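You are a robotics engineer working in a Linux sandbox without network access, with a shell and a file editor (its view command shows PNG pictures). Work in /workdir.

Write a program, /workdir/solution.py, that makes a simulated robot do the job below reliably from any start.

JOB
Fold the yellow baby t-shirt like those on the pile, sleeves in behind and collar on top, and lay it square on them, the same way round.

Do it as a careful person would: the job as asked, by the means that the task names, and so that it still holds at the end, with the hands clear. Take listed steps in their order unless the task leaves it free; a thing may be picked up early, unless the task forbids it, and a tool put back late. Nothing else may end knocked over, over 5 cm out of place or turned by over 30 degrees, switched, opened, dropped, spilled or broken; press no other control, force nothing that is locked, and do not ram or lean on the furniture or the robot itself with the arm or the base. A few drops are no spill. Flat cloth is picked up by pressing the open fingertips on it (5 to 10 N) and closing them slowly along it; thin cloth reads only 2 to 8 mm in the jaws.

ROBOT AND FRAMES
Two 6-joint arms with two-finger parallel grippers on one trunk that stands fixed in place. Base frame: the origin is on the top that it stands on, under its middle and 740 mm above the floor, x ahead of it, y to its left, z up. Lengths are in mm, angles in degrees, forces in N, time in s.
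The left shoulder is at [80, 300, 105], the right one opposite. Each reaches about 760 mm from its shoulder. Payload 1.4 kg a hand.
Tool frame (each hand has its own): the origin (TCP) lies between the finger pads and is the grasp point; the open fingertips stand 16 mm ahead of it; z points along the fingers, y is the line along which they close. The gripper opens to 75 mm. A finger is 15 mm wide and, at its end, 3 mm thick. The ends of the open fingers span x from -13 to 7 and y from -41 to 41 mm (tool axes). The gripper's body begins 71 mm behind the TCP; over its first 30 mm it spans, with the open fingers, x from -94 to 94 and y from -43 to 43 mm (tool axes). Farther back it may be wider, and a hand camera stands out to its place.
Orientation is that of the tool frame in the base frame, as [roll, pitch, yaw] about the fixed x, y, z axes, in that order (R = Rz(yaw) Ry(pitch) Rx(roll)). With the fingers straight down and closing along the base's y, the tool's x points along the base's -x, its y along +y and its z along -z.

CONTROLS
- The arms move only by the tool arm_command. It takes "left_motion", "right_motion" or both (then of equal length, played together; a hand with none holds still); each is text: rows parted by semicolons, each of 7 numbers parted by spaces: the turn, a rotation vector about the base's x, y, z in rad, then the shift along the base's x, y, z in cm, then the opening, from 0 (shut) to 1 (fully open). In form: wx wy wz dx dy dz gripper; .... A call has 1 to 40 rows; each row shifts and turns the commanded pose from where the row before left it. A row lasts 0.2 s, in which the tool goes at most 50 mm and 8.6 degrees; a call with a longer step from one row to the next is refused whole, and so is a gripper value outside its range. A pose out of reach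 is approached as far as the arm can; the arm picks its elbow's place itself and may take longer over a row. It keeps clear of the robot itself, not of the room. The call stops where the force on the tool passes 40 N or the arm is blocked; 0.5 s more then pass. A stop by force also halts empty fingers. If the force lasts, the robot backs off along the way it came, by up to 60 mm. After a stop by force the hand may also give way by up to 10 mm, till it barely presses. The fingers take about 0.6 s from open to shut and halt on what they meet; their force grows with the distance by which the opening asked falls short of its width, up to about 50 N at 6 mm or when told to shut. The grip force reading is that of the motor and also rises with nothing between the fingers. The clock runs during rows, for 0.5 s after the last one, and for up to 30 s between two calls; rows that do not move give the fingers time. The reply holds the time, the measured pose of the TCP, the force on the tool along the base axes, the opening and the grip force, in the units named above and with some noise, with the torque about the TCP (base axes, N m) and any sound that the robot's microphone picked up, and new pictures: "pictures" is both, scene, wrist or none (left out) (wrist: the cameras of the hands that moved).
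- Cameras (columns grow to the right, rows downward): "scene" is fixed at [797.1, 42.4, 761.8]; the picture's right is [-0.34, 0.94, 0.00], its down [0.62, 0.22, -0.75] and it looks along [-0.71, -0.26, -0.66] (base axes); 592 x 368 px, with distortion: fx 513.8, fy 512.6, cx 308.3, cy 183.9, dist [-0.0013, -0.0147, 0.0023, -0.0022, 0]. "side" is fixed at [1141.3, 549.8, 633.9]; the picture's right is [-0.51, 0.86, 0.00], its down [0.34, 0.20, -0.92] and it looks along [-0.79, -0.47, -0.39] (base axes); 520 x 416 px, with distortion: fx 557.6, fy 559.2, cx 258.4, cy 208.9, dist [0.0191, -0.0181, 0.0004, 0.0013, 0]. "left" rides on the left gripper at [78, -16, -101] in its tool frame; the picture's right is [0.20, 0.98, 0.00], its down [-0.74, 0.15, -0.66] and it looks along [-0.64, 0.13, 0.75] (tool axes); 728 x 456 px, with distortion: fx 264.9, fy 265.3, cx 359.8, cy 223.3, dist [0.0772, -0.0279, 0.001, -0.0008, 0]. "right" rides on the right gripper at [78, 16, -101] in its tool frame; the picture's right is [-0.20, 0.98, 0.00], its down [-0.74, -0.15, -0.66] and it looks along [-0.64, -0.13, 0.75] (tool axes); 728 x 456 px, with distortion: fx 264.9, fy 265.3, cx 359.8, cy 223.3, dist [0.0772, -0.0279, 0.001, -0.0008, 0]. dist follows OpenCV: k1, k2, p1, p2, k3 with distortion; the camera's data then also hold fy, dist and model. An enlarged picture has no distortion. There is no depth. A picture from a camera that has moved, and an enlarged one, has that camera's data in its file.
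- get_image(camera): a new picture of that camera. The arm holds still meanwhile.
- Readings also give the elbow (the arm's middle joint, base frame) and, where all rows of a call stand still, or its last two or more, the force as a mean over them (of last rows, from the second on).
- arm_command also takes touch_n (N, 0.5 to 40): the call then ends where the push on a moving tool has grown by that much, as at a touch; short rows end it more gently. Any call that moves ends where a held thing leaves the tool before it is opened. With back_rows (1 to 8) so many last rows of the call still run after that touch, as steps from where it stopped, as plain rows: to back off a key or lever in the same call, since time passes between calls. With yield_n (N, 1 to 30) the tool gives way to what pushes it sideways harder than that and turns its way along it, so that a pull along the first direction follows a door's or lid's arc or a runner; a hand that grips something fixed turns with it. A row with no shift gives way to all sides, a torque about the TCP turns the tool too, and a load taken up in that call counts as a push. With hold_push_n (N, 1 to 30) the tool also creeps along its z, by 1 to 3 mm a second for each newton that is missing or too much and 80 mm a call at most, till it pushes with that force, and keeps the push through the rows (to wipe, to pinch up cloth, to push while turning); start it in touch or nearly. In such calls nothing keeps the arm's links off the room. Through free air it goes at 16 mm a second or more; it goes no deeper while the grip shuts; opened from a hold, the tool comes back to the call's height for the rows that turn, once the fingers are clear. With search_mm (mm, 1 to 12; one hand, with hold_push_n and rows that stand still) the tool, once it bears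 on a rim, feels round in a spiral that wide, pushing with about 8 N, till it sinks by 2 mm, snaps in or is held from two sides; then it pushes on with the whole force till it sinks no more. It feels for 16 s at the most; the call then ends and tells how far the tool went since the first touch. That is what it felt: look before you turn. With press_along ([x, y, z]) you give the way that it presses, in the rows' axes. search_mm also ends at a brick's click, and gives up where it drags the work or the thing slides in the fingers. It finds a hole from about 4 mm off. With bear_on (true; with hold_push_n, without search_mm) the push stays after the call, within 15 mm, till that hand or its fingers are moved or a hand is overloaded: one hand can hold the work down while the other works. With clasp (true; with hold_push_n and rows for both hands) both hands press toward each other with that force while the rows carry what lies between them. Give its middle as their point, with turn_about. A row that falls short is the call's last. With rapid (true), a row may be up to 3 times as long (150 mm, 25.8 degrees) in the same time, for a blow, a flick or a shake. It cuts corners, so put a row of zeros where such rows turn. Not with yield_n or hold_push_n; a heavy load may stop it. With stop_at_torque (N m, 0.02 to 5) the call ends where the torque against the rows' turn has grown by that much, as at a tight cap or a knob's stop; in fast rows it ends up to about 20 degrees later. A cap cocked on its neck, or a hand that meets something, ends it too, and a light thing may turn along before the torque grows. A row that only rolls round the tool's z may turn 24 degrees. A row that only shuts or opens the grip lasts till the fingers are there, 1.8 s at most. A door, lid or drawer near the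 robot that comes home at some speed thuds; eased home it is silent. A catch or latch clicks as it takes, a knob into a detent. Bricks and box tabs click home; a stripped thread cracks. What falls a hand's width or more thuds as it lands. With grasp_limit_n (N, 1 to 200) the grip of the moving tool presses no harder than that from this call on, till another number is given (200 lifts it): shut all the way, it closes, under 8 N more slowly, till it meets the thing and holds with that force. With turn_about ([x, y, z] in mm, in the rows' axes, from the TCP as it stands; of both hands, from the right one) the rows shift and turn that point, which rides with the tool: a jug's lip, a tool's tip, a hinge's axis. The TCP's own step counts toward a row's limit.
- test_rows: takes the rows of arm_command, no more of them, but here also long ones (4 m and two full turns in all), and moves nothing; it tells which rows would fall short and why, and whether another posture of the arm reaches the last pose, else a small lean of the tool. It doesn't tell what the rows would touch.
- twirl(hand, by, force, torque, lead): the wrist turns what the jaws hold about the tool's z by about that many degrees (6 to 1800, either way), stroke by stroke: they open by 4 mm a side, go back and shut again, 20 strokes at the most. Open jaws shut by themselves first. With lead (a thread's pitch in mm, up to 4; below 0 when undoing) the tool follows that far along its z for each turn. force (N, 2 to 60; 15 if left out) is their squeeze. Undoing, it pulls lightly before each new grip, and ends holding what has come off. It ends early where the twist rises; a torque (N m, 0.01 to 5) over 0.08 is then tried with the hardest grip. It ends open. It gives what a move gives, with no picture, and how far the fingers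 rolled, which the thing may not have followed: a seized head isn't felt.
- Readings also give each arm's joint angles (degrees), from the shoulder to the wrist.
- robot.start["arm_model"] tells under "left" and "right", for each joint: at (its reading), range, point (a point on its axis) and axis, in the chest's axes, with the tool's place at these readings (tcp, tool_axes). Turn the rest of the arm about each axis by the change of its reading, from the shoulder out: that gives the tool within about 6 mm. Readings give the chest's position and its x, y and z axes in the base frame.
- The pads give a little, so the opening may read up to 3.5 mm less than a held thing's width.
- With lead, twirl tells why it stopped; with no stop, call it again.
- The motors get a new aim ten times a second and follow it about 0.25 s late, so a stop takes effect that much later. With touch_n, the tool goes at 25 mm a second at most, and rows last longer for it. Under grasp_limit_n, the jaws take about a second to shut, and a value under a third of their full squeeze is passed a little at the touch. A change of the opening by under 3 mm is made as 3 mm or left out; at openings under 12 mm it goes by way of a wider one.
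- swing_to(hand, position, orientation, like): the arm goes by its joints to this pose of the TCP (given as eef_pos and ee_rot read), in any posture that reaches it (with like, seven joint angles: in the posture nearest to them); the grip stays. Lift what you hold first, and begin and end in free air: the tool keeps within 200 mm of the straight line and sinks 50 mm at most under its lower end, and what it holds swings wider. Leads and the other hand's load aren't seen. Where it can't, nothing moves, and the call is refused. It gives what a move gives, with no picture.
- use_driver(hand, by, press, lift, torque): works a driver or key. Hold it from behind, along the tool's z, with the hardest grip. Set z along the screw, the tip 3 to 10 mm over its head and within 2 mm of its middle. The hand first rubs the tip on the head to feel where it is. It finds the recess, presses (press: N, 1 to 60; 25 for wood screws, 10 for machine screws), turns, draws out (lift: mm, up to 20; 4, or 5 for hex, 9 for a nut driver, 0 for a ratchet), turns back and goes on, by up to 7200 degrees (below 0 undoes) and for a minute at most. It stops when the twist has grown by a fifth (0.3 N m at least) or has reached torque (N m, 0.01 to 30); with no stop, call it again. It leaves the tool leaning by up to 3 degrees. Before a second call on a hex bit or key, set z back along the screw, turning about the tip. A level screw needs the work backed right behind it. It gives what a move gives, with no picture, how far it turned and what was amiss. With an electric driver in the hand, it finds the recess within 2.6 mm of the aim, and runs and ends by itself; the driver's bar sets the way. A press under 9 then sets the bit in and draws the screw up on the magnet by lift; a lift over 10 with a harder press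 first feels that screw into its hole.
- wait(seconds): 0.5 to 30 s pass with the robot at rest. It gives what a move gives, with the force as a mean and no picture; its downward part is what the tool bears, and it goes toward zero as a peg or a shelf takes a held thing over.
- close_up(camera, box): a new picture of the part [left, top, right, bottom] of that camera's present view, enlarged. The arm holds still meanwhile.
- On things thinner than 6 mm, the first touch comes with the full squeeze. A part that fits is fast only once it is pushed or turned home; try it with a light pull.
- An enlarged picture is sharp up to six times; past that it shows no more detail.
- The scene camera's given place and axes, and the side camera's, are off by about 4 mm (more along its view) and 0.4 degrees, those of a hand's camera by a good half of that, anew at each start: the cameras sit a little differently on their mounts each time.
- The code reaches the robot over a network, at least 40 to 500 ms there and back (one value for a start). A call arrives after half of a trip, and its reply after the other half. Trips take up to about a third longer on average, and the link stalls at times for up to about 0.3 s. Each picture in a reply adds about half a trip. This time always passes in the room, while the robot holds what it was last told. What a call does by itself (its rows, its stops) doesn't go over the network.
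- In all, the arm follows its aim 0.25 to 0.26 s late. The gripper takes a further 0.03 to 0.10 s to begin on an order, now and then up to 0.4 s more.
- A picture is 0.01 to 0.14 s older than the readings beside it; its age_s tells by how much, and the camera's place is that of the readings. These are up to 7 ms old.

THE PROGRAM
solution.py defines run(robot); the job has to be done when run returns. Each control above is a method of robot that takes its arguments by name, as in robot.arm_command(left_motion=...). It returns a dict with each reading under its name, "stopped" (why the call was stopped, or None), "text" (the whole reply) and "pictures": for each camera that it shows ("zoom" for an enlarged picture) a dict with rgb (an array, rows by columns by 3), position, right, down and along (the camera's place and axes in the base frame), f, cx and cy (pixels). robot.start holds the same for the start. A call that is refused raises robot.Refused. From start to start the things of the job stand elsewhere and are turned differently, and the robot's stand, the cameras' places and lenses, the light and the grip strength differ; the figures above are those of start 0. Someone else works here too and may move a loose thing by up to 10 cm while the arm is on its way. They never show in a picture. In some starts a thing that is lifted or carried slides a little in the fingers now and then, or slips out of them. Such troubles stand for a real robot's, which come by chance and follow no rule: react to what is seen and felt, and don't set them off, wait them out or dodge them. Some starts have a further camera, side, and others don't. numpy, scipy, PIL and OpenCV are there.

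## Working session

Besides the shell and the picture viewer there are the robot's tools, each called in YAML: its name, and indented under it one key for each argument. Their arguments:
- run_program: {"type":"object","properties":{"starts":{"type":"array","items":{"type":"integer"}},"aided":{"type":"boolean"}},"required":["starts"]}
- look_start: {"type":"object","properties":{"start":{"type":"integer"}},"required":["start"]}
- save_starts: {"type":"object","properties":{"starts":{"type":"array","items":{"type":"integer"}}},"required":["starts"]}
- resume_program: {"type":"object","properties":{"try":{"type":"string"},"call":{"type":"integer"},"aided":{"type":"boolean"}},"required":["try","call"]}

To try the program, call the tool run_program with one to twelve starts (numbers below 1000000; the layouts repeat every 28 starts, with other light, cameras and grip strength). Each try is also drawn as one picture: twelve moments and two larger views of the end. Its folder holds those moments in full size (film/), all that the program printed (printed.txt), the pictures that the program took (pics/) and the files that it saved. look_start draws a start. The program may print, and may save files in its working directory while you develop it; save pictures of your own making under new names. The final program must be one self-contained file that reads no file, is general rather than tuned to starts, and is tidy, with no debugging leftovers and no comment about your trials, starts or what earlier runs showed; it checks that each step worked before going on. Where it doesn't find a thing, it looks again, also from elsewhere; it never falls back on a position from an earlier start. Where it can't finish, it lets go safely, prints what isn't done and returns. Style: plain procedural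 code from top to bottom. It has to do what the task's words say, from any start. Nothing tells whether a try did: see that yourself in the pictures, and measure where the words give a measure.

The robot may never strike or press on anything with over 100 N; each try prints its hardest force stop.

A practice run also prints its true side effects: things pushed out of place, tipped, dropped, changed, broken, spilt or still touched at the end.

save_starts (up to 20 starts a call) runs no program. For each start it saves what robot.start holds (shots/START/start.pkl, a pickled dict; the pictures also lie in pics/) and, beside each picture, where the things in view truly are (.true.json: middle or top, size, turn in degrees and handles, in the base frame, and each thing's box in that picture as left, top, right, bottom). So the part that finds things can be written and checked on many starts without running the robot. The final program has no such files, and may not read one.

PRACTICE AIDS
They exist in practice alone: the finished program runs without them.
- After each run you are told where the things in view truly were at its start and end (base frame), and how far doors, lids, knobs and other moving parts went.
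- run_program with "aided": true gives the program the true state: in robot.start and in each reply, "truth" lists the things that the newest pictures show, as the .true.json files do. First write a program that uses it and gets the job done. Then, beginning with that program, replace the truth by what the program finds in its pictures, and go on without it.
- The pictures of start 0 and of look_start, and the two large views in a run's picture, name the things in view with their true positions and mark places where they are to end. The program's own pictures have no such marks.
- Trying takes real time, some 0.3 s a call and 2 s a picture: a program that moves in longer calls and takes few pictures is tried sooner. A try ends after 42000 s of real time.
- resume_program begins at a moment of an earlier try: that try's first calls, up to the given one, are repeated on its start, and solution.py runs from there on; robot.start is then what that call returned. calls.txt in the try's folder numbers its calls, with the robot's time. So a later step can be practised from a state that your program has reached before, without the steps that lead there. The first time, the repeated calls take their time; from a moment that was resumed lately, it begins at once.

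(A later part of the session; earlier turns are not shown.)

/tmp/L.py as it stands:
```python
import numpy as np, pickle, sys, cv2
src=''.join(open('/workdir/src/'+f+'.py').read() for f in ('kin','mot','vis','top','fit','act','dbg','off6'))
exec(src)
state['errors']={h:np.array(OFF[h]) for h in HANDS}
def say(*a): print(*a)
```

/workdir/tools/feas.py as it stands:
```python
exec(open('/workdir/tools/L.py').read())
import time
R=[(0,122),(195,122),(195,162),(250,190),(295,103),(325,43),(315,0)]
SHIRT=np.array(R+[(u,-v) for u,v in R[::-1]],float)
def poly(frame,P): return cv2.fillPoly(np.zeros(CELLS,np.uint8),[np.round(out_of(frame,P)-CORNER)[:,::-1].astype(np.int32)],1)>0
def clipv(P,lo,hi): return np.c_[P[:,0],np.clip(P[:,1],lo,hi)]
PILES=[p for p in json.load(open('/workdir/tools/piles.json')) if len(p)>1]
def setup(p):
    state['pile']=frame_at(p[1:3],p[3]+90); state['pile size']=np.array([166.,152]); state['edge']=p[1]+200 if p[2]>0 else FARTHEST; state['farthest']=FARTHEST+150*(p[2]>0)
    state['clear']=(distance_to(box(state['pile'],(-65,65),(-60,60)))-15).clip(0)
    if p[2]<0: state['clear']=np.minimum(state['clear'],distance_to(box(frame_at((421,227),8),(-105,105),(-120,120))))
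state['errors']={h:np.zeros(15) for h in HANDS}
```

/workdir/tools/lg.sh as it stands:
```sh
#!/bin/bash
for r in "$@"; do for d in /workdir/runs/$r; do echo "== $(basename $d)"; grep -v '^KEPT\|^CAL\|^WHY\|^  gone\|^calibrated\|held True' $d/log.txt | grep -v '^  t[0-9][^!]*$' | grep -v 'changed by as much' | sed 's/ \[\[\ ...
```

```bash
cd /workdir; cat src/top.py src/fit.py
```

```text
# ---------------------------------------------------------------- the table seen from above

def cell(xy):
    return tuple(np.clip(np.round(np.asarray(xy)[..., :2] - CORNER).astype(int), 0, np.array(CELLS) - 1).T)


def points_of(mask):
    return np.argwhere(mask) + CORNER


def grown(mask, radius):
    change = cv2.dilate if radius > 0 else cv2.erode
    return change(mask.astype(np.uint8), disc(abs(radius))) > 0


def distance_to(mask):
    return cv2.distanceTransform((~mask).astype(np.uint8), cv2.DIST_L2, 5).clip(0.0, 999.0).astype(float)


def largest(mask):
    labels, count = ndimage.label(mask)
    return labels == 1 + np.argmax(np.bincount(labels.ravel())[1:]) if count else mask


def robot_mask(camera):
    """The pixels in which the arms or the mast may hide the table."""
    mask = own_hand_mask(camera).astype(np.uint8)
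    groups = [(np.linspace([0, 0, 20], [0, 0, 800], 40), np.r_[48, 45, 42, 35, np.full(36, 26.0)])]
    for hand in HANDS:
        centres, radii = arm_balls(hand, joints(hand))
        count = 15 if hand == camera["hand"] else None
        groups.append((centres[:count], np.clip(radii[:count], 26.0, 44.0)))
    around = np.array([toward(a) for a in range(0, 360, 30)])
    for centres, radii in groups:
        for centre, radius in zip(centres, radii):
            way = unit(centre - camera["position"])
            across = unit(np.cross(way, [0.3, 0.5, 0.8]))
            rim = project(camera, centre + radius * around @ np.array([across, np.cross(way, across)]))
            if (rim[:, 0] > -5e3).all():
                cv2.fillConvexPoly(mask, rim.astype(np.int32), 1)
    return mask > 0


def top_view(camera, height=6.0):
    """The picture drawn onto a level plane, its colours as multiples of the table's grey, and what is seen of it."""
    if "hidden" not in camera:
        camera["hidden"] = robot_mask(camera)
    grid = np.stack([*np.meshgrid(CORNER[0] + np.arange(0, CELLS[0], 4) + 1.5, CORNER[1] + np.arange(0, CELLS[1], 4) + 1.5,
                                  indexing="ij"), np.full((CELLS[0] // 4, CELLS[1] // 4), height)], -1)
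    pixels = project(camera, grid).astype(np.float32)
    pixels = np.nan_to_num(cv2.resize(np.where(pixels < -5e3, np.nan, pixels), CELLS[::-1]), nan=-1e4)
    rgb = cv2.remap(camera["rgb"], pixels, None, cv2.INTER_LINEAR).astype(np.float32) + 1.0
    clear = np.pad(~camera["hidden"][3:-3, 3:-3], 3).astype(np.uint8)
    seen = cv2.remap(clear, pixels, None, cv2.INTER_NEAREST) > 0
    if "grey" not in camera:
        (x0, y0), (x1, y1) = cell([100, -600]), cell([400, 450])
        sample = rgb[x0:x1:4, y0:y1:4][seen[x0:x1:4, y0:y1:4]]
        known = state["grey"].get(camera["hand"], np.full(3, 128.0))
        warmth = np.log(sample[:, 1] / sample[:, 2] * known[2] / known[1])
        if camera["hand"] not in state["grey"] and len(sample):
            warmth -= np.percentile(warmth, 15)
        table = sample[(np.abs(warmth) < 0.07) & (sample[:, 0] > 0.55 * known[0])]
        camera["grey"] = np.median(table[table[:, 0] < 1.3 * np.percentile(table[:, 0], 15)], axis=0) if len(table) > 500 else known
    return rgb / camera["grey"], seen


def is_yellow(rgb):
    return (rgb[..., 1] > 1.52 * rgb[..., 2]) & (rgb[..., 0] > 0.85 * rgb[..., 1]) & (rgb[..., 0] > 0.12)


def cloth_in(camera, height):
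    """The shirt's cells in a camera's top view, with its print, and the cells that the camera sees."""
    rgb, seen = top_view(camera, height)
    yellow = is_yellow(rgb) & seen
    between = distance_to(distance_to(yellow) > 30.0) > 30.0
    return ndimage.binary_fill_holes(grown(grown(yellow | (between & (rgb[..., 2] > min(1.3, 245.0 / camera["grey"][2]))), 3), -3)) & seen, seen


def has_moved(mask, cameras, height):
    """Whether the cameras see the shirt clearly beside the place that mask gives."""
    views = [cloth_in(camera, height) for camera in cameras]
    votes = sum(2.0 * cloth - seen for cloth, seen in views)[::3, ::3].astype(np.float32)
    misfit = votes.clip(0.0).sum() - cv2.matchTemplate(np.pad(votes, 40), mask[::3, ::3].astype(np.float32), cv2.TM_CCORR)
    say("  gone", 3 * (np.array(np.unravel_index(misfit.argmin(), misfit.shape)) - 40), int(misfit.min()), int(misfit[39:42, 39:42].min()))
    return misfit.min() < 0.6 * misfit[39:42, 39:42].min() - 60.0


def shirt_mask(cameras, height=8.0):
    """Where the shirt is in all cameras that see the place; the first two give its outline."""
    some, every = np.zeros(CELLS, bool), np.ones(CELLS, bool)
    for i, camera in enumerate(cameras):
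        cloth, seen = cloth_in(camera, height)
        some |= cloth
        every &= (cloth if i < 2 else grown(cloth, 4)) | ~seen
    return ndimage.binary_fill_holes(largest(grown(grown(some & every, -2), 2)))


# ---------------------------------------------------------------- shapes

# The flat t-shirt as (u, v): u runs from the hem to the collar, v from the middle to the side.
SHIRT_LENGTH, HALF_WIDTH = 325.0, 122.0
SIDES = (1.0, -1.0)
PILE_HEIGHT = 40.0
CLEAR_COLLAR = 0.7


def box(frame, u, v):
    """The cells between these limits of a frame's two coordinates."""
    corners = out_of(frame, [(u[0], v[0]), (u[1], v[0]), (u[1], v[1]), (u[0], v[1])]) - CORNER
    return cv2.fillConvexPoly(np.zeros(CELLS, np.uint8), np.round(8 * corners[:, ::-1]).astype(np.int32), 1, shift=3) > 0


def extent(mask, frame, axis, place):
    """The least and the greatest coordinate of the mask along one axis of the frame, at this place on the other."""
    points = into(frame, points_of(mask))
    off = np.abs(points[:, 1 - axis] - place)
    return np.percentile(points[off < off.min() + 5.0, axis], [0.3, 99.7])


def edge_at(mask, frame, u, side):
    return (side * extent(mask, frame, 1, u)).max()


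def corners_of(mask):
    """The outline's corners on the table, counter-clockwise: (point, direction into the cloth, angle)."""
    rim = max(cv2.findContours(mask.astype(np.uint8), cv2.RETR_EXTERNAL, cv2.CHAIN_APPROX_NONE)[0], key=len)
    rim = ndimage.gaussian_filter1d(rim[:, 0, ::-1] + CORNER, 2.0, axis=0, mode="wrap")
    before, after = unit(np.roll(rim, 40, 0) - rim), unit(np.roll(rim, -40, 0) - rim)
    angles = (heading(before) - heading(after)) % 360.0
    sharpest = (angles == ndimage.minimum_filter1d(angles, 61, mode="wrap")) & (angles < 150.0)
    return [(rim[i], unit(before[i] + after[i]), angles[i]) for i in np.flatnonzero(sharpest & (rim[:, 0] < state["edge"] + 8.0))]


def hem_in(mask, held):
    """The frame in the middle of an end that is as wide, straight and square as the hem, or None.

    An end between the places where the hands have let go needs to fit less well.
    """
    found = []
    for (a, _, one), (b, _, other) in itertools.permutations(corners_of(mask), 2):
        if abs(length(a - b) / 2 - HALF_WIDTH + 8.0) < 18.0 and max(abs(one - 93.0), abs(other - 93.0)) < 35.0:
            frame = frame_at((a + b) / 2, heading(b - a) + 90.0)
            bends = [extent(mask, frame, 0, v)[0] for v in (-75.0, -25.0, 25.0, 75.0)]
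            sides = [edge_at(mask, frame, u, side) - HALF_WIDTH + 4.0 for u in (35.0, 75.0) for side in SIDES]
            slope, start = np.polyfit((-75.0, -25.0, 25.0, 75.0), bends, 1)
            known = len(held) == 2 and length(np.mean(held, 0) - frame[0]) < 50.0
            found.append((max(np.abs(bends).max(), 0.7 * np.abs(sides).max()) - 8.0 * known,
                          frame_at(out_of(frame, (start, 0.0)), heading(frame[1][0]) - np.degrees(slope))))
    misfit, frame = min(found, key=lambda hem: hem[0], default=(np.inf, None))
    return frame if misfit < 20.0 and mask.sum() > 42000 else None


def is_face_up(cameras, mask, hem):
    """Whether the body shows its print or, with the shoulders turned over onto it, these show no front neckline."""
    if extent(mask, hem, 0, 0.0)[1] < SHIRT_LENGTH - 60.0:
        return collar_in(cameras[:2], mask, 15.0, heading(-hem[1][0]) + np.array([-20.0, 0.0, 20.0]))[1] < CLEAR_COLLAR
    rgb, seen = top_view(cameras[0])
    return (grown(mask, -3) & seen & ~is_yellow(rgb) & (rgb[..., 1] > 0.9)).sum() > 600


def table_edge(camera):
    """How far ahead the table's grey top ends."""
    rgb, seen = top_view(camera, 0.0)
    (x0, y0), (_, y1) = cell([350.0, -300.0]), cell([350.0, 40.0])
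    grey = np.abs(np.log(rgb[..., 0] / rgb[..., 2])) < 0.18
    bare = seen & ~is_yellow(rgb)
    other = (bare & ~grey)[x0:, y0:y1].sum(1) > (bare & grey)[x0:, y0:y1].sum(1) + 10
    return min(350.0 + np.argmax(np.r_[other, True]), FARTHEST)


def basket_cells(camera):
    """The cells within a bright rim that stands on the table."""
    rgb, seen = top_view(camera, 54.0)
    light = np.log(cv2.GaussianBlur(rgb[..., 0], (0, 0), 2.0))
    rim = (cv2.morphologyEx(light, cv2.MORPH_GRADIENT, disc(4)) > 0.18) & (light > 0.15)
    rim &= grown(seen, -6) & (distance_to(cloth_in(camera, 54.0)[0]) > 10.0)
    rim[cell([state["edge"] - 45.0, 0.0])[0]:] = False
    found = np.zeros(CELLS, bool)
    labels, count = ndimage.label(distance_to(rim) < 24.0)
    for label in range(1, count + 1):
        hull = cv2.convexHull(cv2.findNonZero((rim & (labels == label)).astype(np.uint8)))
        if cv2.contourArea(hull) > 6000:
            inside = cv2.fillConvexPoly(np.zeros(CELLS, np.uint8), hull, 1) > 0
            found |= inside & (1.015 < np.median(rgb[inside, 0] / rgb[inside, 1]) < 1.15)
    return found


def pile_cells(camera):
    """The cells of the pile's pale green top in a camera's view, and those in which it would show."""
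    rgb, seen = top_view(camera, PILE_HEIGHT - 12.0)
    red, green, blue = np.moveaxis(cv2.GaussianBlur(rgb, (0, 0), 1.5), -1, 0)
    seen = seen & ~grown(is_yellow(rgb), 5)
    return grown(grown((green > 1.04 * red) & (green > 1.04 * blue) & (green > 0.5) & seen, -3), 3), seen


def fitted_box(votes, size, frame, inertia=0.0):
    """The frame near this one in which a box of that size gathers the most votes; each mm or degree of change costs inertia."""
    def cost(x):
        return inertia * length(x - start) - votes[box(frame_at(x[:2], x[2]), *np.outer(size, (-0.5, 0.5)))].sum()

    start = np.r_[frame[0], heading(frame[1][0])]
    simplex = start + np.vstack([np.zeros(3), np.diag([15.0, 15.0, 5.0])])
    fit = minimize(cost, start, method="Nelder-Mead", options=dict(initial_simplex=simplex, xatol=0.3, fatol=10.0))
    return frame_at(fit.x[:2], fit.x[2])


def pile_in(camera):
    """The frame in the middle of the pile, pointing to its collar, and its length and width; None unless all of it shows."""
    found, seen = pile_cells(camera)
    found = ndimage.binary_fill_holes(largest(grown(grown(found, 6), -6)))
    if not 15000 < found.sum() < 36000 or (grown(found, 4) & ~seen).sum() > 300:
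        return None
    middle, _, turn = cv2.minAreaRect(points_of(found).astype(np.float32))
    light = cv2.GaussianBlur(np.log(top_view(camera, PILE_HEIGHT - 2.0)[0].sum(2)), (0, 0), 2.0)
    grooves = np.maximum(cv2.morphologyEx(light, cv2.MORPH_BLACKHAT, disc(11)) - 0.03, 1e-6) * grown(found, -12)
    collar = heading(ndimage.center_of_mass(grooves) + CORNER - middle)
    frame = frame_at(middle, turn + 90.0 * np.round(wrap(collar - turn) / 90.0))
    size = np.sqrt(12.0) * into(frame, points_of(found)).std(0)
    return fitted_box(2.0 * found - 1.0, size, frame), size


def arc(radius, facing, span):
    """A filter that averages over an arc about its middle."""
    kernel = np.zeros((121, 121), np.float32)
    np.add.at(kernel, tuple(np.round(60 + radius * toward(facing + np.linspace(-span, span, 200))).astype(int).T), 1 / 200)
    return kernel


def collar_in(cameras, mask, height, facings):
    """The frame in the middle of a front neckline within the mask, pointing away from the chest, and how clear it is."""
    (x0, y0), (x1, y1) = cell(points_of(mask).min(0) - 20.0), cell(points_of(mask).max(0) + 20.0)
    found = []
    for camera in cameras:
        rgb, seen = top_view(camera, height)
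        light = cv2.GaussianBlur(np.log(rgb[x0:x1, y0:y1, :2].sum(2)), (0, 0), 1.0)
        lines = np.clip(cv2.morphologyEx(light, cv2.MORPH_BLACKHAT, disc(5)) / 0.12, 0.0, 1.0) * (grown(mask, -2) & seen)[x0:x1, y0:y1]
        thick = cv2.GaussianBlur(cv2.dilate(lines, disc(1)), (0, 0), 1.0)
        for facing in facings:
            seam = arc(50.5, facing + 180.0, 80.0) + 0.4 * arc(38.5, facing + 180.0, 80.0) - arc(60.0, facing + 180.0, 80.0)
            score = cv2.filter2D(thick, -1, seam, borderType=cv2.BORDER_CONSTANT)
            found.append((frame_at(CORNER + (x0, y0) + np.unravel_index(score.argmax(), score.shape), facing), score.max()))
    return max(found, key=lambda collar: collar[1])
```

```bash
cd /workdir; cat src/kin.py src/vis.py; cat tools/ed.py tools/sum.sh; ls tools runs | tr '\n' ' ' | cut -c1-3000
```

```text
"""Folds the yellow baby t-shirt and lays it on the pile."""
import itertools
from functools import partial

import cv2
import numpy as np
from scipy import ndimage
from scipy.interpolate import CubicHermiteSpline
from scipy.linalg import block_diag
from scipy.optimize import least_squares, minimize
from scipy.spatial.transform import Rotation

HANDS = ("left", "right")
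SIDE = {"left": 1.0, "right": -1.0}
OTHER = {"left": "right", "right": "left"}
UP = np.array([0.0, 0.0, 1.0])
CORNER = np.array([-60.0, -740.0])  # cell (0, 0) of the table's map; a cell is 1 mm, rows run along x
CELLS = (700, 1200)
state = {}


class Failed(Exception):
    """The job cannot be finished."""


# ---------------------------------------------------------------- geometry

def rot(axis, degrees):
    angle = np.radians(degrees)
    i = "xyz".index(axis)
    j, k = (i + 1) % 3, (i + 2) % 3
    matrix = np.zeros(np.shape(angle) + (3, 3))
    matrix[..., i, i] = 1.0
    matrix[..., j, j] = matrix[..., k, k] = np.cos(angle)
    matrix[..., k, j], matrix[..., j, k] = np.sin(angle), -np.sin(angle)
    return matrix


def length(v):
    return np.linalg.norm(v, axis=-1)


def unit(v):
    return np.asarray(v, float) / np.maximum(length(v), 1e-9)[..., None]


def heading(v):
    return np.degrees(np.arctan2(np.asarray(v)[..., 1], np.asarray(v)[..., 0]))


def toward(degrees):
    return np.stack([np.cos(np.radians(degrees)), np.sin(np.radians(degrees))], -1)


def wrap(degrees):
    return (degrees + 180.0) % 360.0 - 180.0


def at(xy, z):
    return np.array([xy[0], xy[1], z], float)


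def turn_between(a, b):
    return Rotation.from_matrix(b @ a.T).as_rotvec()


def frame_at(origin, degrees):
    """A level frame: its origin, and its two axes as rows."""
    return np.asarray(origin, float), toward(np.array([degrees, degrees + 90.0]))


def out_of(frame, points):
    return frame[0] + np.asarray(points, float) @ frame[1]


def into(frame, points):
    return (np.asarray(points, float) - frame[0]) @ frame[1].T


# ---------------------------------------------------------------- the arms

UPPER_ARM, FOREARM, WRIST, HAND = 264.0, 252.2, 73.3, np.array([42.5, 0.0, 167.2])
JOINT_LOW = np.array([-145.0, -85.0, 8.0, -72.0, -85.0, -115.0])
JOINT_HIGH = np.array([145.0, 115.0, 158.0, 99.5, 85.0, 115.0])
FINGERTIPS = np.array([-3.0, 0.0, 16.0])  # the middle between them, in the tool's frame
HAND_BALLS = np.array([(-14, 0, -11, 14), (-52, 38, -70, 12), (-52, -38, -70, 12), (-88, 42, -100, 14), (-90, -36, -78, 14),
                       (-80, 0, -88, 18), (-4, 34, -62, 12), (-4, -34, -62, 12), (88, -20, -112, 19), (35, -12, -112, 12),
                       (-45, 0, -95, 40), (-45, 0, -150, 37), (-47, 0, -195, 37)], float)
MAST = np.linspace([0.0, 0.0, 20.0], [0.0, 0.0, 740.0], 19), np.r_[68.0, 52.0, np.full(17, 27.0)]
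THINGS_HEIGHT = 48.0
FARTHEST = 575.0  # unless the table is seen to end, a wall may stand beyond this
# How an arm and its camera differ from what the readings tell, and the usual sizes of these errors.
JOINT_OFFSETS, FOOT_SHIFT, CAMERA_TURN, CAMERA_SHIFT = slice(0, 6), slice(6, 9), slice(9, 12), slice(12, 15)
USUAL_ERRORS = np.array([0.5, 1.0, 1.0, 4.0, 2.0, 4.0, 15.0, 5.0, 5.0, 0.3, 0.3, 0.3, 3.0, 3.0, 3.0])


def arm_base(hand):
    return np.array([60.0, 300.0 * SIDE[hand], 105.0]) + state["errors"][hand][FOOT_SHIFT]


def bearing(hand, point):
    return heading(np.asarray(point)[..., :2] - arm_base(hand)[:2])


def tool_axes(yaw, tilt=(0.0, 0.0)):
    """Fingers down and turned by yaw, then tilted toward the level vector tilt by its length in degrees."""
    way = heading(tilt)
    return rot("z", way) @ rot("y", -length(tilt)) @ rot("z", yaw - way) @ np.diag([-1.0, 1.0, -1.0])


def joints_for(hand, p, axes):
    """Joint angles (between the links) of poses, and their margins to the limits in degrees."""
    c = p - axes @ HAND - arm_base(hand)
    azimuth = heading(c)
    local = rot("z", -azimuth) @ axes
    sideways = np.degrees(np.arcsin(np.clip(local[..., 1, 2], -1, 1)))
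    pitch = np.degrees(np.arctan2(local[..., 0, 2], local[..., 2, 2])) % 360.0
    roll = heading((rot("x", sideways) @ rot("y", -pitch) @ local)[..., 0])
    r = length(c[..., :2]) - 20.0 - WRIST * np.sin(np.radians(pitch))
    z = c[..., 2] - WRIST * np.cos(np.radians(pitch))
    span = np.hypot(r, z)
    bend = np.arccos(np.clip((span ** 2 - UPPER_ARM ** 2 - FOREARM ** 2) / (2 * UPPER_ARM * FOREARM), -1, 1))
    shoulder = np.degrees(np.arctan2(r, z) - np.arctan2(FOREARM * np.sin(bend), UPPER_ARM + FOREARM * np.cos(bend)))
    bend = np.degrees(bend)
    q = np.stack([azimuth, shoulder, bend, pitch - shoulder - bend, sideways, roll], -1)
    read = q - state["errors"][hand][JOINT_OFFSETS]
    spare = (UPPER_ARM + FOREARM - span[..., None]) / 2.0 - 4.0
    return q, np.concatenate([np.minimum(read - JOINT_LOW, JOINT_HIGH - read), spare], -1)


def arm_points(hand, q):
    """Shoulder, elbow, wrist, hand's root and TCP, and the tool's axes, at these joint angles."""
    plane, pitches = rot("z", q[..., 0]), np.cumsum(q[..., 1:4], -1)
    points = [arm_base(hand) + plane[..., 0] * 20.0]
    for i, link in enumerate((UPPER_ARM, FOREARM, WRIST)):
        points.append(points[-1] + link * (plane @ rot("y", pitches[..., i]))[..., 2])
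    axes = plane @ rot("y", pitches[..., 2]) @ rot("x", -q[..., 4]) @ rot("z", q[..., 5])
    return np.stack(points + [points[-1] + axes @ HAND], -2), axes


def arm_balls(hand, q):
    """Centres and radii of balls that cover an arm: 9 up to the elbow, 8 from there to the wrist, then the hand's."""
    points, axes = arm_points(hand, q)
    shoulder, elbow, wrist, root, tcp = np.moveaxis(points, -2, 0)
    plane = rot("z", q[..., 0])
    foot = np.broadcast_to(arm_base(hand) - 90.0 * UP, shoulder.shape)
    bracket = wrist - 240.0 * (plane @ rot("y", q[..., 1:3].sum(-1) + 13.0))[..., 2]
    motor = root - 72.0 * (plane @ rot("y", q[..., 1:4].sum(-1)))[..., 0]
    links = [np.linspace(a, b, count, axis=-2) for a, b, count in (
        (foot, (foot + shoulder) / 2, 2), (shoulder, elbow, 7), (bracket, wrist, 7), (motor, motor, 1))]
    own = tcp[..., None, :] + (HAND_BALLS[:, :3] * [1.0, SIDE[hand], 1.0]) @ np.swapaxes(axes, -1, -2)
    radii = np.r_[45.0, 48.0, 60.0, np.full(5, 44.0), 58.0, 56.0, np.full(5, 42.0), 52.0, 46.0, HAND_BALLS[:, 3]]
    return np.concatenate(links + [own], -2), radii


def gaps(a, b):
    """How far each ball of a is from the nearest one of b."""
    squares = (a[0] ** 2).sum(-1)[..., None] + (b[0] ** 2).sum(-1)[..., None, :] - 2.0 * a[0] @ np.swapaxes(b[0], -1, -2)
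    return (np.sqrt(np.abs(squares)) - b[1]).min(-1) - a[1]


def clear_of_things(points):
    """How far these points are from the pile and the basket."""
    level = ndimage.map_coordinates(state["clear"], np.moveaxis(points[..., :2] - CORNER, -1, 0), order=1, mode="nearest")
    return np.hypot(level, np.maximum(points[..., 2] - THINGS_HEIGHT, 0.0))


def room_for(hand, p, axes):
    """How freely the arm holds these poses (its joints' margins, its gaps to itself and to the room), and its balls."""
    q, margins = joints_for(hand, p, axes)
    centres, radii = arm_balls(hand, q)
    own = gaps((centres[..., 17:, :], radii[17:]), (centres[..., :7, :], radii[:7])).min(-1)
    mast = gaps((centres[..., 8:, :], radii[8:]), MAST).min(-1)
    body = centres[..., 18:, :]
    table = (np.min([body[..., 2], state["farthest"] - body[..., 0], clear_of_things(body)], 0) - radii[18:]).min(-1)
    return np.concatenate([margins, np.stack([own - 10.0, mast, table], -1) / 2.0 - 5.0], -1), (centres, radii)


def tcp_for(tips, axes, opening=0.0):
    """The TCP that puts the fingertips' middle over these points, and the lowest tip at their height."""
    p = tips - axes @ FINGERTIPS
    p[..., 2] += 10.0 * np.abs(axes[..., 2, 0]) + (opening / 2.0 + 2.0) * np.abs(axes[..., 2, 1])
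    return p

# ---------------------------------------------------------------- cameras

def camera_from(picture, hand=None, reply=None):
    """A picture with its camera's data; a hand's camera is put where the calibrated arm holds it."""
    left, _, right = np.linalg.svd(np.array([picture["right"], picture["down"], picture["along"]], float))
    f = float(picture["f"])
    camera = dict(rgb=picture["rgb"], position=np.array(picture["position"], float), axes=left @ right, hand=hand,
                  lens=np.array([[f, 0, picture["cx"]], [0, picture.get("fy", f), picture["cy"]], [0, 0, 1.0]]),
                  dist=np.array(picture.get("dist", np.zeros(5)), float))
    if hand:
        p, axes = reading(hand, reply)
        true_p, true_axes = pose(hand, reply)
        errors = state["errors"][hand]
        turn = true_axes @ Rotation.from_rotvec(errors[CAMERA_TURN], degrees=True).as_matrix() @ axes.T
        camera.update(position=true_p + true_axes @ (axes.T @ (camera["position"] - p) + errors[CAMERA_SHIFT]),
                      axes=camera["axes"] @ turn.T, tool=(true_p, true_axes), opening=(reply or state["last"])[hand + "_width"])
    return camera


def look(name):
    return camera_from(state["robot"].get_image(camera=name)["pictures"][name], name if name in HANDS else None)


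def project(camera, points):
    local = (np.asarray(points, float) - camera["position"]) @ camera["axes"].T
    depth = np.maximum(local[..., 2], 1e-3)
    x, y = local[..., 0] / depth, local[..., 1] / depth
    k1, k2, p1, p2 = camera["dist"][:4]
    r2 = x * x + y * y
    scale = 1 + k1 * r2 + k2 * r2 * r2
    lens = camera["lens"]
    u = lens[0, 0] * (x * scale + 2 * p1 * x * y + p2 * (r2 + 2 * x * x)) + lens[0, 2]
    v = lens[1, 1] * (y * scale + p1 * (r2 + 2 * y * y) + 2 * p2 * x * y) + lens[1, 2]
    return np.where(((depth > 1) & (r2 < 3.0))[..., None], np.stack([u, v], -1), -1e4)


def rays(camera, pixels):
    flat = cv2.undistortPointsIter(np.asarray(pixels, float).reshape(-1, 1, 2), camera["lens"], camera["dist"],
                                   None, None, (cv2.TERM_CRITERIA_COUNT, 30, 0)).reshape(-1, 2)
    ways = np.c_[flat, np.ones(len(flat))] @ camera["axes"]
    return ways / np.linalg.norm(ways, axis=1, keepdims=True)


def own_hand_mask(camera):
    """The pixels in which a hand's camera sees its own gripper."""
    mask = np.zeros(camera["rgb"].shape[:2], np.uint8)
    if camera["hand"]:
        p, axes = camera["tool"]
        half = camera["opening"] / 2.0
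        parts = [[(x, y, -62.0) for x in (-90.0, 4.0) for y in (-56.0 - half / 3, 56.0 + half / 3)]
                 + [(x, y, -90.0) for x in (-20.0, 2.0) for y in (-50.0, 50.0)]]
        for side in (-1.0, 1.0):
            parts.append([(x, side * (half + y), z) for x, y, z in
                          ((9, -1, 18), (9, 4, 18), (-14, -1, 18), (-14, 4, 18), (10, -1, -55), (10, 32, -55),
                           (-60, -1, -70), (-60, 32, -70), (10, 9, -8))])
        for part in parts:
            pixels = project(camera, p + np.array(part) @ axes.T)
            cv2.fillConvexPoly(mask, cv2.convexHull(pixels[pixels[:, 0] > -5e3].astype(np.int32)), 1)
    return cv2.dilate(mask, disc(5)) > 0


def cameras_in(reply):
    return [camera_from(picture, name if name in HANDS else None, reply) for name, picture in reply["pictures"].items()]


def views_from(goals, opening=0.0):
    """The hands' pictures at these joint angles. At rest in free air the readings also refine the commanded poses."""
    swing(goals, opening, rest=2, pictures="wrist")
    for hand, (p, axes) in state["aim"].items():
        state["aim"][hand] = p - lag(hand) / 2, Rotation.from_rotvec(turn_between(axes, reading(hand)[1]) / 2).as_matrix() @ axes
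    return cameras_in(state["last"])


def disc(radius):
    return cv2.getStructuringElement(cv2.MORPH_ELLIPSE, (2 * radius + 1, 2 * radius + 1))


# ---------------------------------------------------------------- calibration on the holes in the arms' base plates

HOLES = np.array([[(60.0 + x, middle + y, 2.0) for x in (-20, 20) for y in (-20, 20)] for middle in (-370, -230, 230, 370)])
PLATE_VIEWS = np.array([(20, -14, 105, 84, -31, -63), (10, 13, 78, 91, -41, -76), (11, -20, 115, 83, 34, 73),
                        (-35, 2, 96, 87, -40, 19), (-41, -9, 89, 81, -4, 25), (-60, -30, 102, 61, -23, 35),
                        (-69, -33, 117, 44, 4, 43), (-55, -12, 108, 84, 38, 75), (-70, -24, 97, 90, 2, 95),
                        (-65, -19, 39, 92, 7, 65)], float)


def holes_in(camera, square):
    """The places and pixels, as rows, of those holes of a square of four that show as bright dots."""
    corner = square.mean(0) - [85.0, 85.0, 0.0]
    pixels = project(camera, corner + np.stack(np.indices((171, 171, 1)), -1)[:, :, 0]).astype(np.float32)
    light = np.log(camera["rgb"].mean(2, dtype=np.float32) + 5.0)
    light = cv2.GaussianBlur(cv2.remap(light, pixels, None, cv2.INTER_LINEAR, borderValue=9.0), (0, 0), 1.2)
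    contrast = light - cv2.dilate(light, disc(7) - np.pad(disc(6), 1))
    dots = []
    for i, j in np.argwhere(((contrast > 0.06) & (light == cv2.dilate(light, disc(4))))[4:-4, 4:-4]):
        dot = np.maximum(light[i:i + 9, j:j + 9] - (light - 0.6 * contrast)[i + 4, j + 4], 0.0)
        dots.append(corner + at(np.add(ndimage.center_of_mass(dot), (i, j)), 0.0))
    dots, found = np.array(dots), []
    for dot, hole in itertools.product(dots, square):
        off = length((square - hole + dot)[:, None] - dots)
        near = off.min(1) < 5.0
        if near.sum() > max(len(found), 1 + (length(dot - hole) > 8.0) + (length(dot - hole) > 20.0)):
            found = np.c_[square, project(camera, dots[off.argmin(1)])][near]
    return list(found)


def calibrate():
    """Finds each arm's errors; tells whether they explain the pictures."""
    replies = []
    for postures in (*({"left": q, "right": q * [-1, 1, 1, 1, -1, -1]} for q in PLATE_VIEWS), SURVEY, ASIDE):
        views_from(postures)
        replies.append(state["last"])

    def cameras(hand):
        return [camera_from(reply["pictures"][hand], hand, reply) for reply in replies]

    def misses(shares, hand, seen):
        state["errors"][hand] = shares * USUAL_ERRORS
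        return np.vstack([project(camera, holes[:, :3]) - holes[:, 3:] for camera, holes in zip(cameras(hand), seen)])

    def softened(shares, hand, seen, tolerance):
        off = misses(shares, hand, seen)
        return np.r_[(off / 0.7 / (1.0 + (length(off)[:, None] / tolerance) ** 2) ** 0.4).ravel(), shares]

    good = True
    for hand in HANDS:
        shares = 0.0 * USUAL_ERRORS
        for tolerance in (20.0, 6.0, 2.5):
            seen = [np.reshape([hole for square in HOLES for hole in holes_in(camera, square)], (-1, 5)) for camera in cameras(hand)]
            shares = least_squares(softened, shares, args=(hand, seen, tolerance)).x
        off = length(misses(shares, hand, seen))
        say("calibrated", hand, len(off), np.percentile(off, [50, 90, 100]) * 10, state["errors"][hand].round(1).tolist())
        good &= (off < 3.5).sum() >= max(12, 0.7 * len(off))
    return good
import os; os.chdir('/workdir')
def sub(f,*pairs):
    s=open('src/'+f.replace('.py','')+'.py').read()
    for a,b in zip(pairs[::2],pairs[1::2]):
        assert s.count(a)==1,(f,a,s.count(a)); s=s.replace(a,b)
    open('src/'+f.replace('.py','')+'.py','w').write(s)
def cut(f,a,b,new):
    s=open('src/'+f.replace('.py','')+'.py').read(); i=s.index(a); j=s.index(b,i) if b else len(s); open('src/'+f.replace('.py','')+'.py','w').write(s[:i]+new+s[j:])
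#!/bin/bash
# compact story of runs
cd /workdir; W=130 tools/lg.sh "$@" | grep -v '  pile \[\|^EDGE' | sed 's/\.\([] ,]\)/\1/g; s/  */ /g; s/^SPREAD.*)\] /SP /; s/ True 430.0//; s/^ t[0-9].*!! /!!/; s/\[ /[/g; s/-0\b/0/g; s/widths //; s/short //; s/sleeves //; s/ \[[01], [01], [01], [01]\]//'"; s/[(]'\(.\)[a-z]*', '\(.\)[a-z]*'[)]/\1\2/g" | awk '/^==/{printf "\n%s\n",$0;next}{printf "%s;",$0}' | cut -c1-${C:-2600}
runs: 004_start0 005_start0 005_start15 005_start8 005_start9 006_start0 006_start15 006_start8 006_start9 007_start0 007_start15 007_start20 007_start3 007_start7 007_start9 008_start0 008_start1 008_start10 008_start14 008_start2 008_start3 008_start4 008_start5 008_start6 008_start7 008_start8 008_start9 009_start0 009_start1 010_start0 010_start1 010_start3 010_start9 011_start6 012_start6 013_start6 014_start6 015_start0 015_start11 015_start14 015_start2 015_start5 015_start6 015_start7 015_start9 016_start6 017_start6 018_start6 019_start6 020_start6 021_start6 022_start6 023_start6 024_start6 025_start6 026_start6 027_start6 028_start6 029_start6 030_start6 031_start6 032_start6 033_start6 034_start6 035_start6 036_start6 037_start6 038_start6 039_start6 040_start6 041_start6 042_start6 043_start6 044_start6 045_start6 046_start6 047_start10 047_start3 048_start1 048_start13 048_start18 048_start5 049_start0 049_start12 049_start16 049_start2 049_start21 049_start4 049_start7 049_start9 050_start9 051_start9 052_start9 053_start0 053_start1 053_start11 053_start12 053_start14 053_start18 053_start19 053_start2 053_start21 053_start3 053_start4 053_start7 054_start1 055_start1 056_start1 057_start1 058_start1 059_start1 059_start11 059_start12 059_start14 059_start2 059_start22 059_start26 059_start3 059_start4 059_start5 059_start7 059_start9 060_start22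 061_start28 061_start29 061_start32 061_start33 061_start35 061_start37 061_start39 061_start42 061_start46 061_start47 061_start50 061_start54 062_start1 063_start1 064_start1 065_start1 066_start57 066_start60 066_start61 066_start63 066_start65 066_start66 066_start67 066_start68 066_start75 066_start79 066_start80 066_start83 067_start66  tools: L.py ac.py b.py cal.py cam.py cat2.py col.py ed.py errors.json ev.py feas.py ff.py fitcol.py fv.py grip.py hf.py hh.py hov.py hv.py lab.sh lab2.sh last.sh lg.sh m0.py m1.py manh.py mkres.py mock.py mont.py nk.py piles.json recal.py rv.py sf.py sum.sh sv.py tf.py tw.py var.py 
```

```bash
cd /workdir; cp -r src old/src067; cat tools/tf.py; echo ------; cat tools/ac.py; echo -----; cat tools/L.py; echo ----; cat tools/rv.py; grep AT runs/067_start66/log.txt
```

```text
exec(open('/workdir/tools/feas.py').read())
from multiprocessing import Pool
def one(p):
    setup(p); out='%2d %s'%(p[0],np.array(p[1:4]))
    pl=folding_place(120.0)
    for long,dy in ((160,0),(175,-20),(188,0)):
        fr=frame_at(pl[0]+[0,dy],0); P=np.c_[np.maximum(SHIRT[:,0],325-long),clipv(SHIRT,-76,76)[:,1]]
        mask=poly(fr,P); packet,size,fill=packet_in(mask,0.0)
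        goal=state['pile'] if p[2]>0 else frame_at((310.0, lane(110.0)), 165.0)
        t=time.time(); plan=first_plan(turnings(mask,packet,long,True,goal))
        if not plan: out+=' | NONE %s'%fr[0]; continue
        J=list(plan['jobs'].values()); m=J[0]['marks']; S=np.mean([j['stops'] for j in J],0)
        n=[m[3]]+stops_of(plan,3,6)
        tr=np.max([[np.degrees(length(turn_between(A[a],A[b]))) for a,b in zip(n,n[1:])] for P_,A in plan['routes'].values()],0)
        sh=np.max([[length(P_[a]-P_[b]) for a,b in zip(n,n[1:])] for P_,A in plan['routes'].values()],0)
        out+=' | h%3d c%3d %s %s %ds'%(into(goal,S[m[6],:2])[0]+.5,plan['cost'],tr,sh,time.time()-t)
    return out
if __name__=='__main__':
    with Pool(2) as P:
        for o in P.imap(one,[p for p in PILES if len(sys.argv)<2 or str(p[0]) in sys.argv[1:]]): print(o.replace('.',''))
------
# ac.py RUNGLOB.. : every result on the pile with its measures
exec(open('/workdir/tools/L.py').read())
T=[]; k=float(os.environ.get('K',1.35)); H=112
keep=zoom=lambda *a:None
for f in sorted(sum((glob.glob('/workdir/runs/'+a+'/top*end.pkl') for a in sys.argv[1:]),[])):
    if os.environ.get('LAST') and f!=sorted(glob.glob(os.path.dirname(f)+'/top*.pkl'))[-1]: continue
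    D=load(f[14:-4]); m=shirt_mask(D['cameras'],58.); mid=points_of(m).mean(0)
    if not floor_at(mid): continue
    packet,size,fill=packet_in(m,heading(state['pile'][1][0])); out=[]
    say=lambda *a: out.extend(a)
    u=untidiness(D['cameras'],m,packet,size,fill)
    c=min(D['cameras'],key=lambda c:length(c['position'][:2]-mid)+(m&~top_view(c,65)[1]).sum()/10)
    im=np.clip(top_view(c,65)[0]*140,0,255).astype(np.uint8); dots=np.indices(CELLS).sum(0)%8<3
    pb=box(state['pile'],(-84,94),(-81,81)); im[pb&~grown(pb,-1)&dots]=(0,0,255); im[m&~grown(m,-1)&dots]=(255,0,255)
    q=cell(state['pile'][0]); im=np.pad(im,((H,H),(H,H),(0,0)))[q[0]:q[0]+2*H,q[1]:q[1]+2*H][::-1,::-1]
    im=cv2.resize(im,None,fx=k,fy=k,interpolation=cv2.INTER_CUBIC); im=np.pad(im,((30,0),(0,0),(0,0)))
    fm=lambda a:' '.join('%d'%v for v in a)
    cv2.putText(im,'%s %.2f  %s'%(f.split('start')[1][:-8].replace('top',''),u,fm(out[1])),(3,12),0,0.45,(255,255,255),1); cv2.putText(im,fm(out[3]),(3,27),0,0.45,(255,255,0),1); T.append(im)
n=int(os.environ.get('N',6))
for j in range(0,len(T),4*n): montage(T[j:j+4*n],n,'abcdef'[j//(4*n)])
print(len(T))
-----
import numpy as np, pickle, sys, cv2, glob, json, os
exec(''.join(open('/workdir/src/'+f+'.py').read() for f in ('kin','mot','vis','top','fit','act','fold','dbg','off6')))
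state['errors']={h:np.array(OFF[h]) for h in HANDS}
state.update(apart=14., steps=0, edge=485., farthest=725., least=300., pile=frame_at((291,194),182), held=[], grey={}, clear=np.full(CELLS,999.)); state['pile size']=np.array([160.,150])
def say(*a): print(*[round(float(x), 2) if isinstance(x, (float, np.floating)) else x for x in a])
def load(name):
    D=pickle.load(open(glob.glob('/workdir/runs/'+name+'*.pkl')[0],'rb')); state.update(D.get('state',{})); state['cameras']=D['cameras']; [c.setdefault('hidden',own_hand_mask(c)) for c in D['cameras']]
    if 'taken' in D: state['clear']=distance_to(np.unpackbits(D['taken']).reshape(CELLS)>0)
    return D
def montage(T,n,out='a'):
    T=list(T)
    while len(T)%n: T.append(0*T[0])
    cv2.imwrite('/workdir/view/%s.png'%out,np.vstack([np.hstack(T[i:i+n]) for i in range(0,len(T),n)])[:,:,::-1])
----
# rv.py RUNGLOB : strip, packet and result of every stacking, enlarged
exec(open('/workdir/tools/L.py').read())
T=[]; k=float(os.environ.get('K',1.25))
def tile(f,z,cam,H,W=115):
    D=load(f[14:-4]); m=shirt_mask(D['cameras'],z); P=points_of(m); mid=(P.min(0)+P.max(0))/2
    if floor_at(mid): z+=45; m=shirt_mask(D['cameras'],z); mid=state['pile'][0]
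    c=min(D['cameras'],key=lambda c:length(c['position'][:2]-mid)+(m&~top_view(c,z)[1]).sum()/10)
    im=np.clip(top_view(c,z)[0]*140,0,255).astype(np.uint8)
    pb=box(state['pile'],(-84,94),(-81,81)); im[pb&~grown(pb,-1)&(np.indices(CELLS).sum(0)%8<3)]=(0,0,255)
    for j in ((D.get('plan') or {}).get('jobs') or {}).values(): q=cell(j['spot']); cv2.circle(im,(int(q[1]),int(q[0])),2,(255,0,0),-1)
    q=cell(mid); im=np.pad(im,((H,H),(W,W),(0,0)))[q[0]:q[0]+2*H,q[1]:q[1]+2*W][::-1,::-1]
    im=cv2.resize(im,None,fx=k,fy=k,interpolation=cv2.INTER_CUBIC); cv2.putText(im,f.split('start')[1][:-4],(3,14),0,0.5,(255,255,255),1); return im
for d in sorted(sum((glob.glob('/workdir/runs/'+a) for a in sys.argv[1:]),[])):
    F=sorted(glob.glob(d+'/top*.pkl'))
    for i,f in enumerate(F):
        if f.endswith('_end.pkl') and i>1 and F[i-2].endswith('fold.pkl'): T.append(np.vstack([tile(F[i-2],10,0,180),tile(F[i-1],20,0,112),tile(f,20,0,112)]))
n=int(os.environ.get('N',6))
for j in range(0,len(T),n): montage(T[j:j+n],n,'abcdef'[j//n])
print(len(T))
AT 0 h45 neck [ 79. -16.] 42 hem [(20, 77, 47), (20, -55, 42)] 190.0
AT 1 h45 neck [100. -26.] 33 hem [(25, 72, 42), (28, -57, 43)] 174.0
AT 2 h45 neck [ 85. -26.] 42 hem [(9, 70, 42), (5, -63, 42)] 169.0
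AT 3 h45 neck [ 92. -26.] 42 hem [(9, 72, 42), (-2, -68, 42)] 164.0
AT 4 h45 neck [102. -28.] 18 hem [(39, 94, 28), (46, -62, 43)] 150.0
AT 5 h45 neck [ 98. -26.] 3 hem [(62, 93, 27), (69, -71, 43)] 155.0
AT 6 h45 neck [122. -21.] 9 hem [(74, 88, 42), (85, -74, 32)] 143.0
AT end neck [102. -25.] 30 hem [(49, 87, 47), (63, -80, 44)] 79.0
```

```bash
cd /workdir; C=2200 tools/sum.sh '066_start5*' ; C=2200 tools/sum.sh '066_start8*'; ls runs/066_start57
```

```text
== 066_start57
SP 0;SP 356; span 382; flat? [387 -153] -175 [243 237 245 324] [96 121 121 113 92] [177 223];HEM [387 -157] -179 turn 196; span 211; flat? [309 23] -88 [249 250 252 254] [-9 -1 -5 2 0] [159 160];HEM [306 23] -88 direct 202; span 209; flat? [175 -91] 0 [248 250 252 252] [0 0 0 0 0] [166 162];SIDE 1.0 [rb, ls]; held [67 81 84 80]; held [65 76 79 76]; edges [168 -99] 3.0 [80 77 74 72 69 65 63] [125 125 126 126 132 161 153];SLIDE [170 -20] [55 57 235 45]; edges [168 -22] -3.7 [85 82 80 76 72 69 65] [123 125 125 126 164 170 159];SIDE -1.0 [lb, rs]; held [71 90 101 94]; held [61 70 78 67]; edges [167 -27] -2.9 [85 82 80 76 72 68 62] [76 73 68 65 65 69 71];HALF 334.3;PACKET [316 -35] -2.47 [175 156] 175.15 0.9; pile now [278 184] -174.07 [17863, 9372, 4362];RESULT [-8 2 -5 8] faults [60 34 27 59 3 78 22];END 10 1786;

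== 066_start80
SP 0;SP 0;SP 331; span 399;SP 390; span 399; flat? [417 -67] -178 [240 243 245 249] [69 92 83 93 71] [186 196];HEM [417 -67] -177 turn 191; span 211; flat? [313 17] -91 [253 253 253 252] [-11 -9 -7 -5 -5] [158 166];HEM [311 17] -90 direct 203; span 205; flat? [170 -41] 0 [246 249 249 249] [-14 0 0 0 -8] [144 175];SIDE 1.0 [rb, ls]; held [93 101 103 65]; held [69 78 78 82]; edges [167 -44] 1.6 [76 74 71 69 67 65 64] [124 123 124 126 135 167 154];SIDE -1.0 [lb, rs]; held [74 73 87 91]; held [69 68 80 83]; edges [165 -56] 3.2 [75 74 72 69 66 66 65] [73 72 73 70 68 66 66];HALF 340.01;PACKET [319 -51] 5.19 [176 141] 176.45 0.94; pile now [284 261] -173.57 [6585, 14137, 845];RESULT [-14 10 11 -4] faults [79 56 29 70 50 75 24];END 11 1862;
== 066_start83
SP 0;SP 368; span 402;SP 401;MISSED right;MISSED right;MISSED right; flat? [415 -62] -179 [241 250 254 254] [59 81 73 84 59] [199 187];HEM [415 -61] 180 turn 191; span 210; flat? [311 24] -87 [247 248 251 252] [-5 -6 -6 -5 -7] [166 172];HEM [307 24] -88 direct 198; span 207; flat? [161 -40] 2 [246 251 252 253] [0 0 0 0 0] [153 172];SIDE 1.0 [rb, ls]; held [86 97 93 50]; held [69 77 72 34]; edges [155 -46] 4.0 [74 73 75 72 68 67 66] [126 125 125 125 126 165 128];SIDE -1.0 [lb, rs]; held [75 103 96 46]; held [66 78 74 23]; edges [153 -60] 7.2 [73 74 75 73 67 62 58] [69 58 60 67 68 77 84];HALF 332.55;PACKET [312 -37] 1.88 [164 146] 164.17 0.94; pile now [256 258] -174.18 [14644, 18341, 1315];RESULT [-6 -24 7 -4] faults [52 98 125 60 28 85 41];PACKET [333 276] -170.83 [152 163] 154.17 0.88; pile now [256 256] -174.88 [13316, 21676, 4426];RESULT [-10 7 4 1] faults [52 40 21 56 50 84 25];END 11 2021;
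calls.txt
film
film.png
held05_0189.pkl
held05_0191.pkl
held07_0242.pkl
held07_0244.pkl
log.txt
pics
printed.txt
solution.py
top01_spread.pkl
top01_spread.png
top02_spread.pkl
top02_spread.png
top03_lay_by_hem.pkl
top03_lay_by_hem.png
top04_lay_by_hem.pkl
top04_lay_by_hem.png
top05_fold_side.pkl
top05_fold_side.png
top06_slide.pkl
top06_slide.png
top07_fold_side.pkl
top07_fold_side.png
top08_fold.pkl
top08_fold.png
top09_stack.pkl
top09_stack.png
top10_end.pkl
top10_end.png
```

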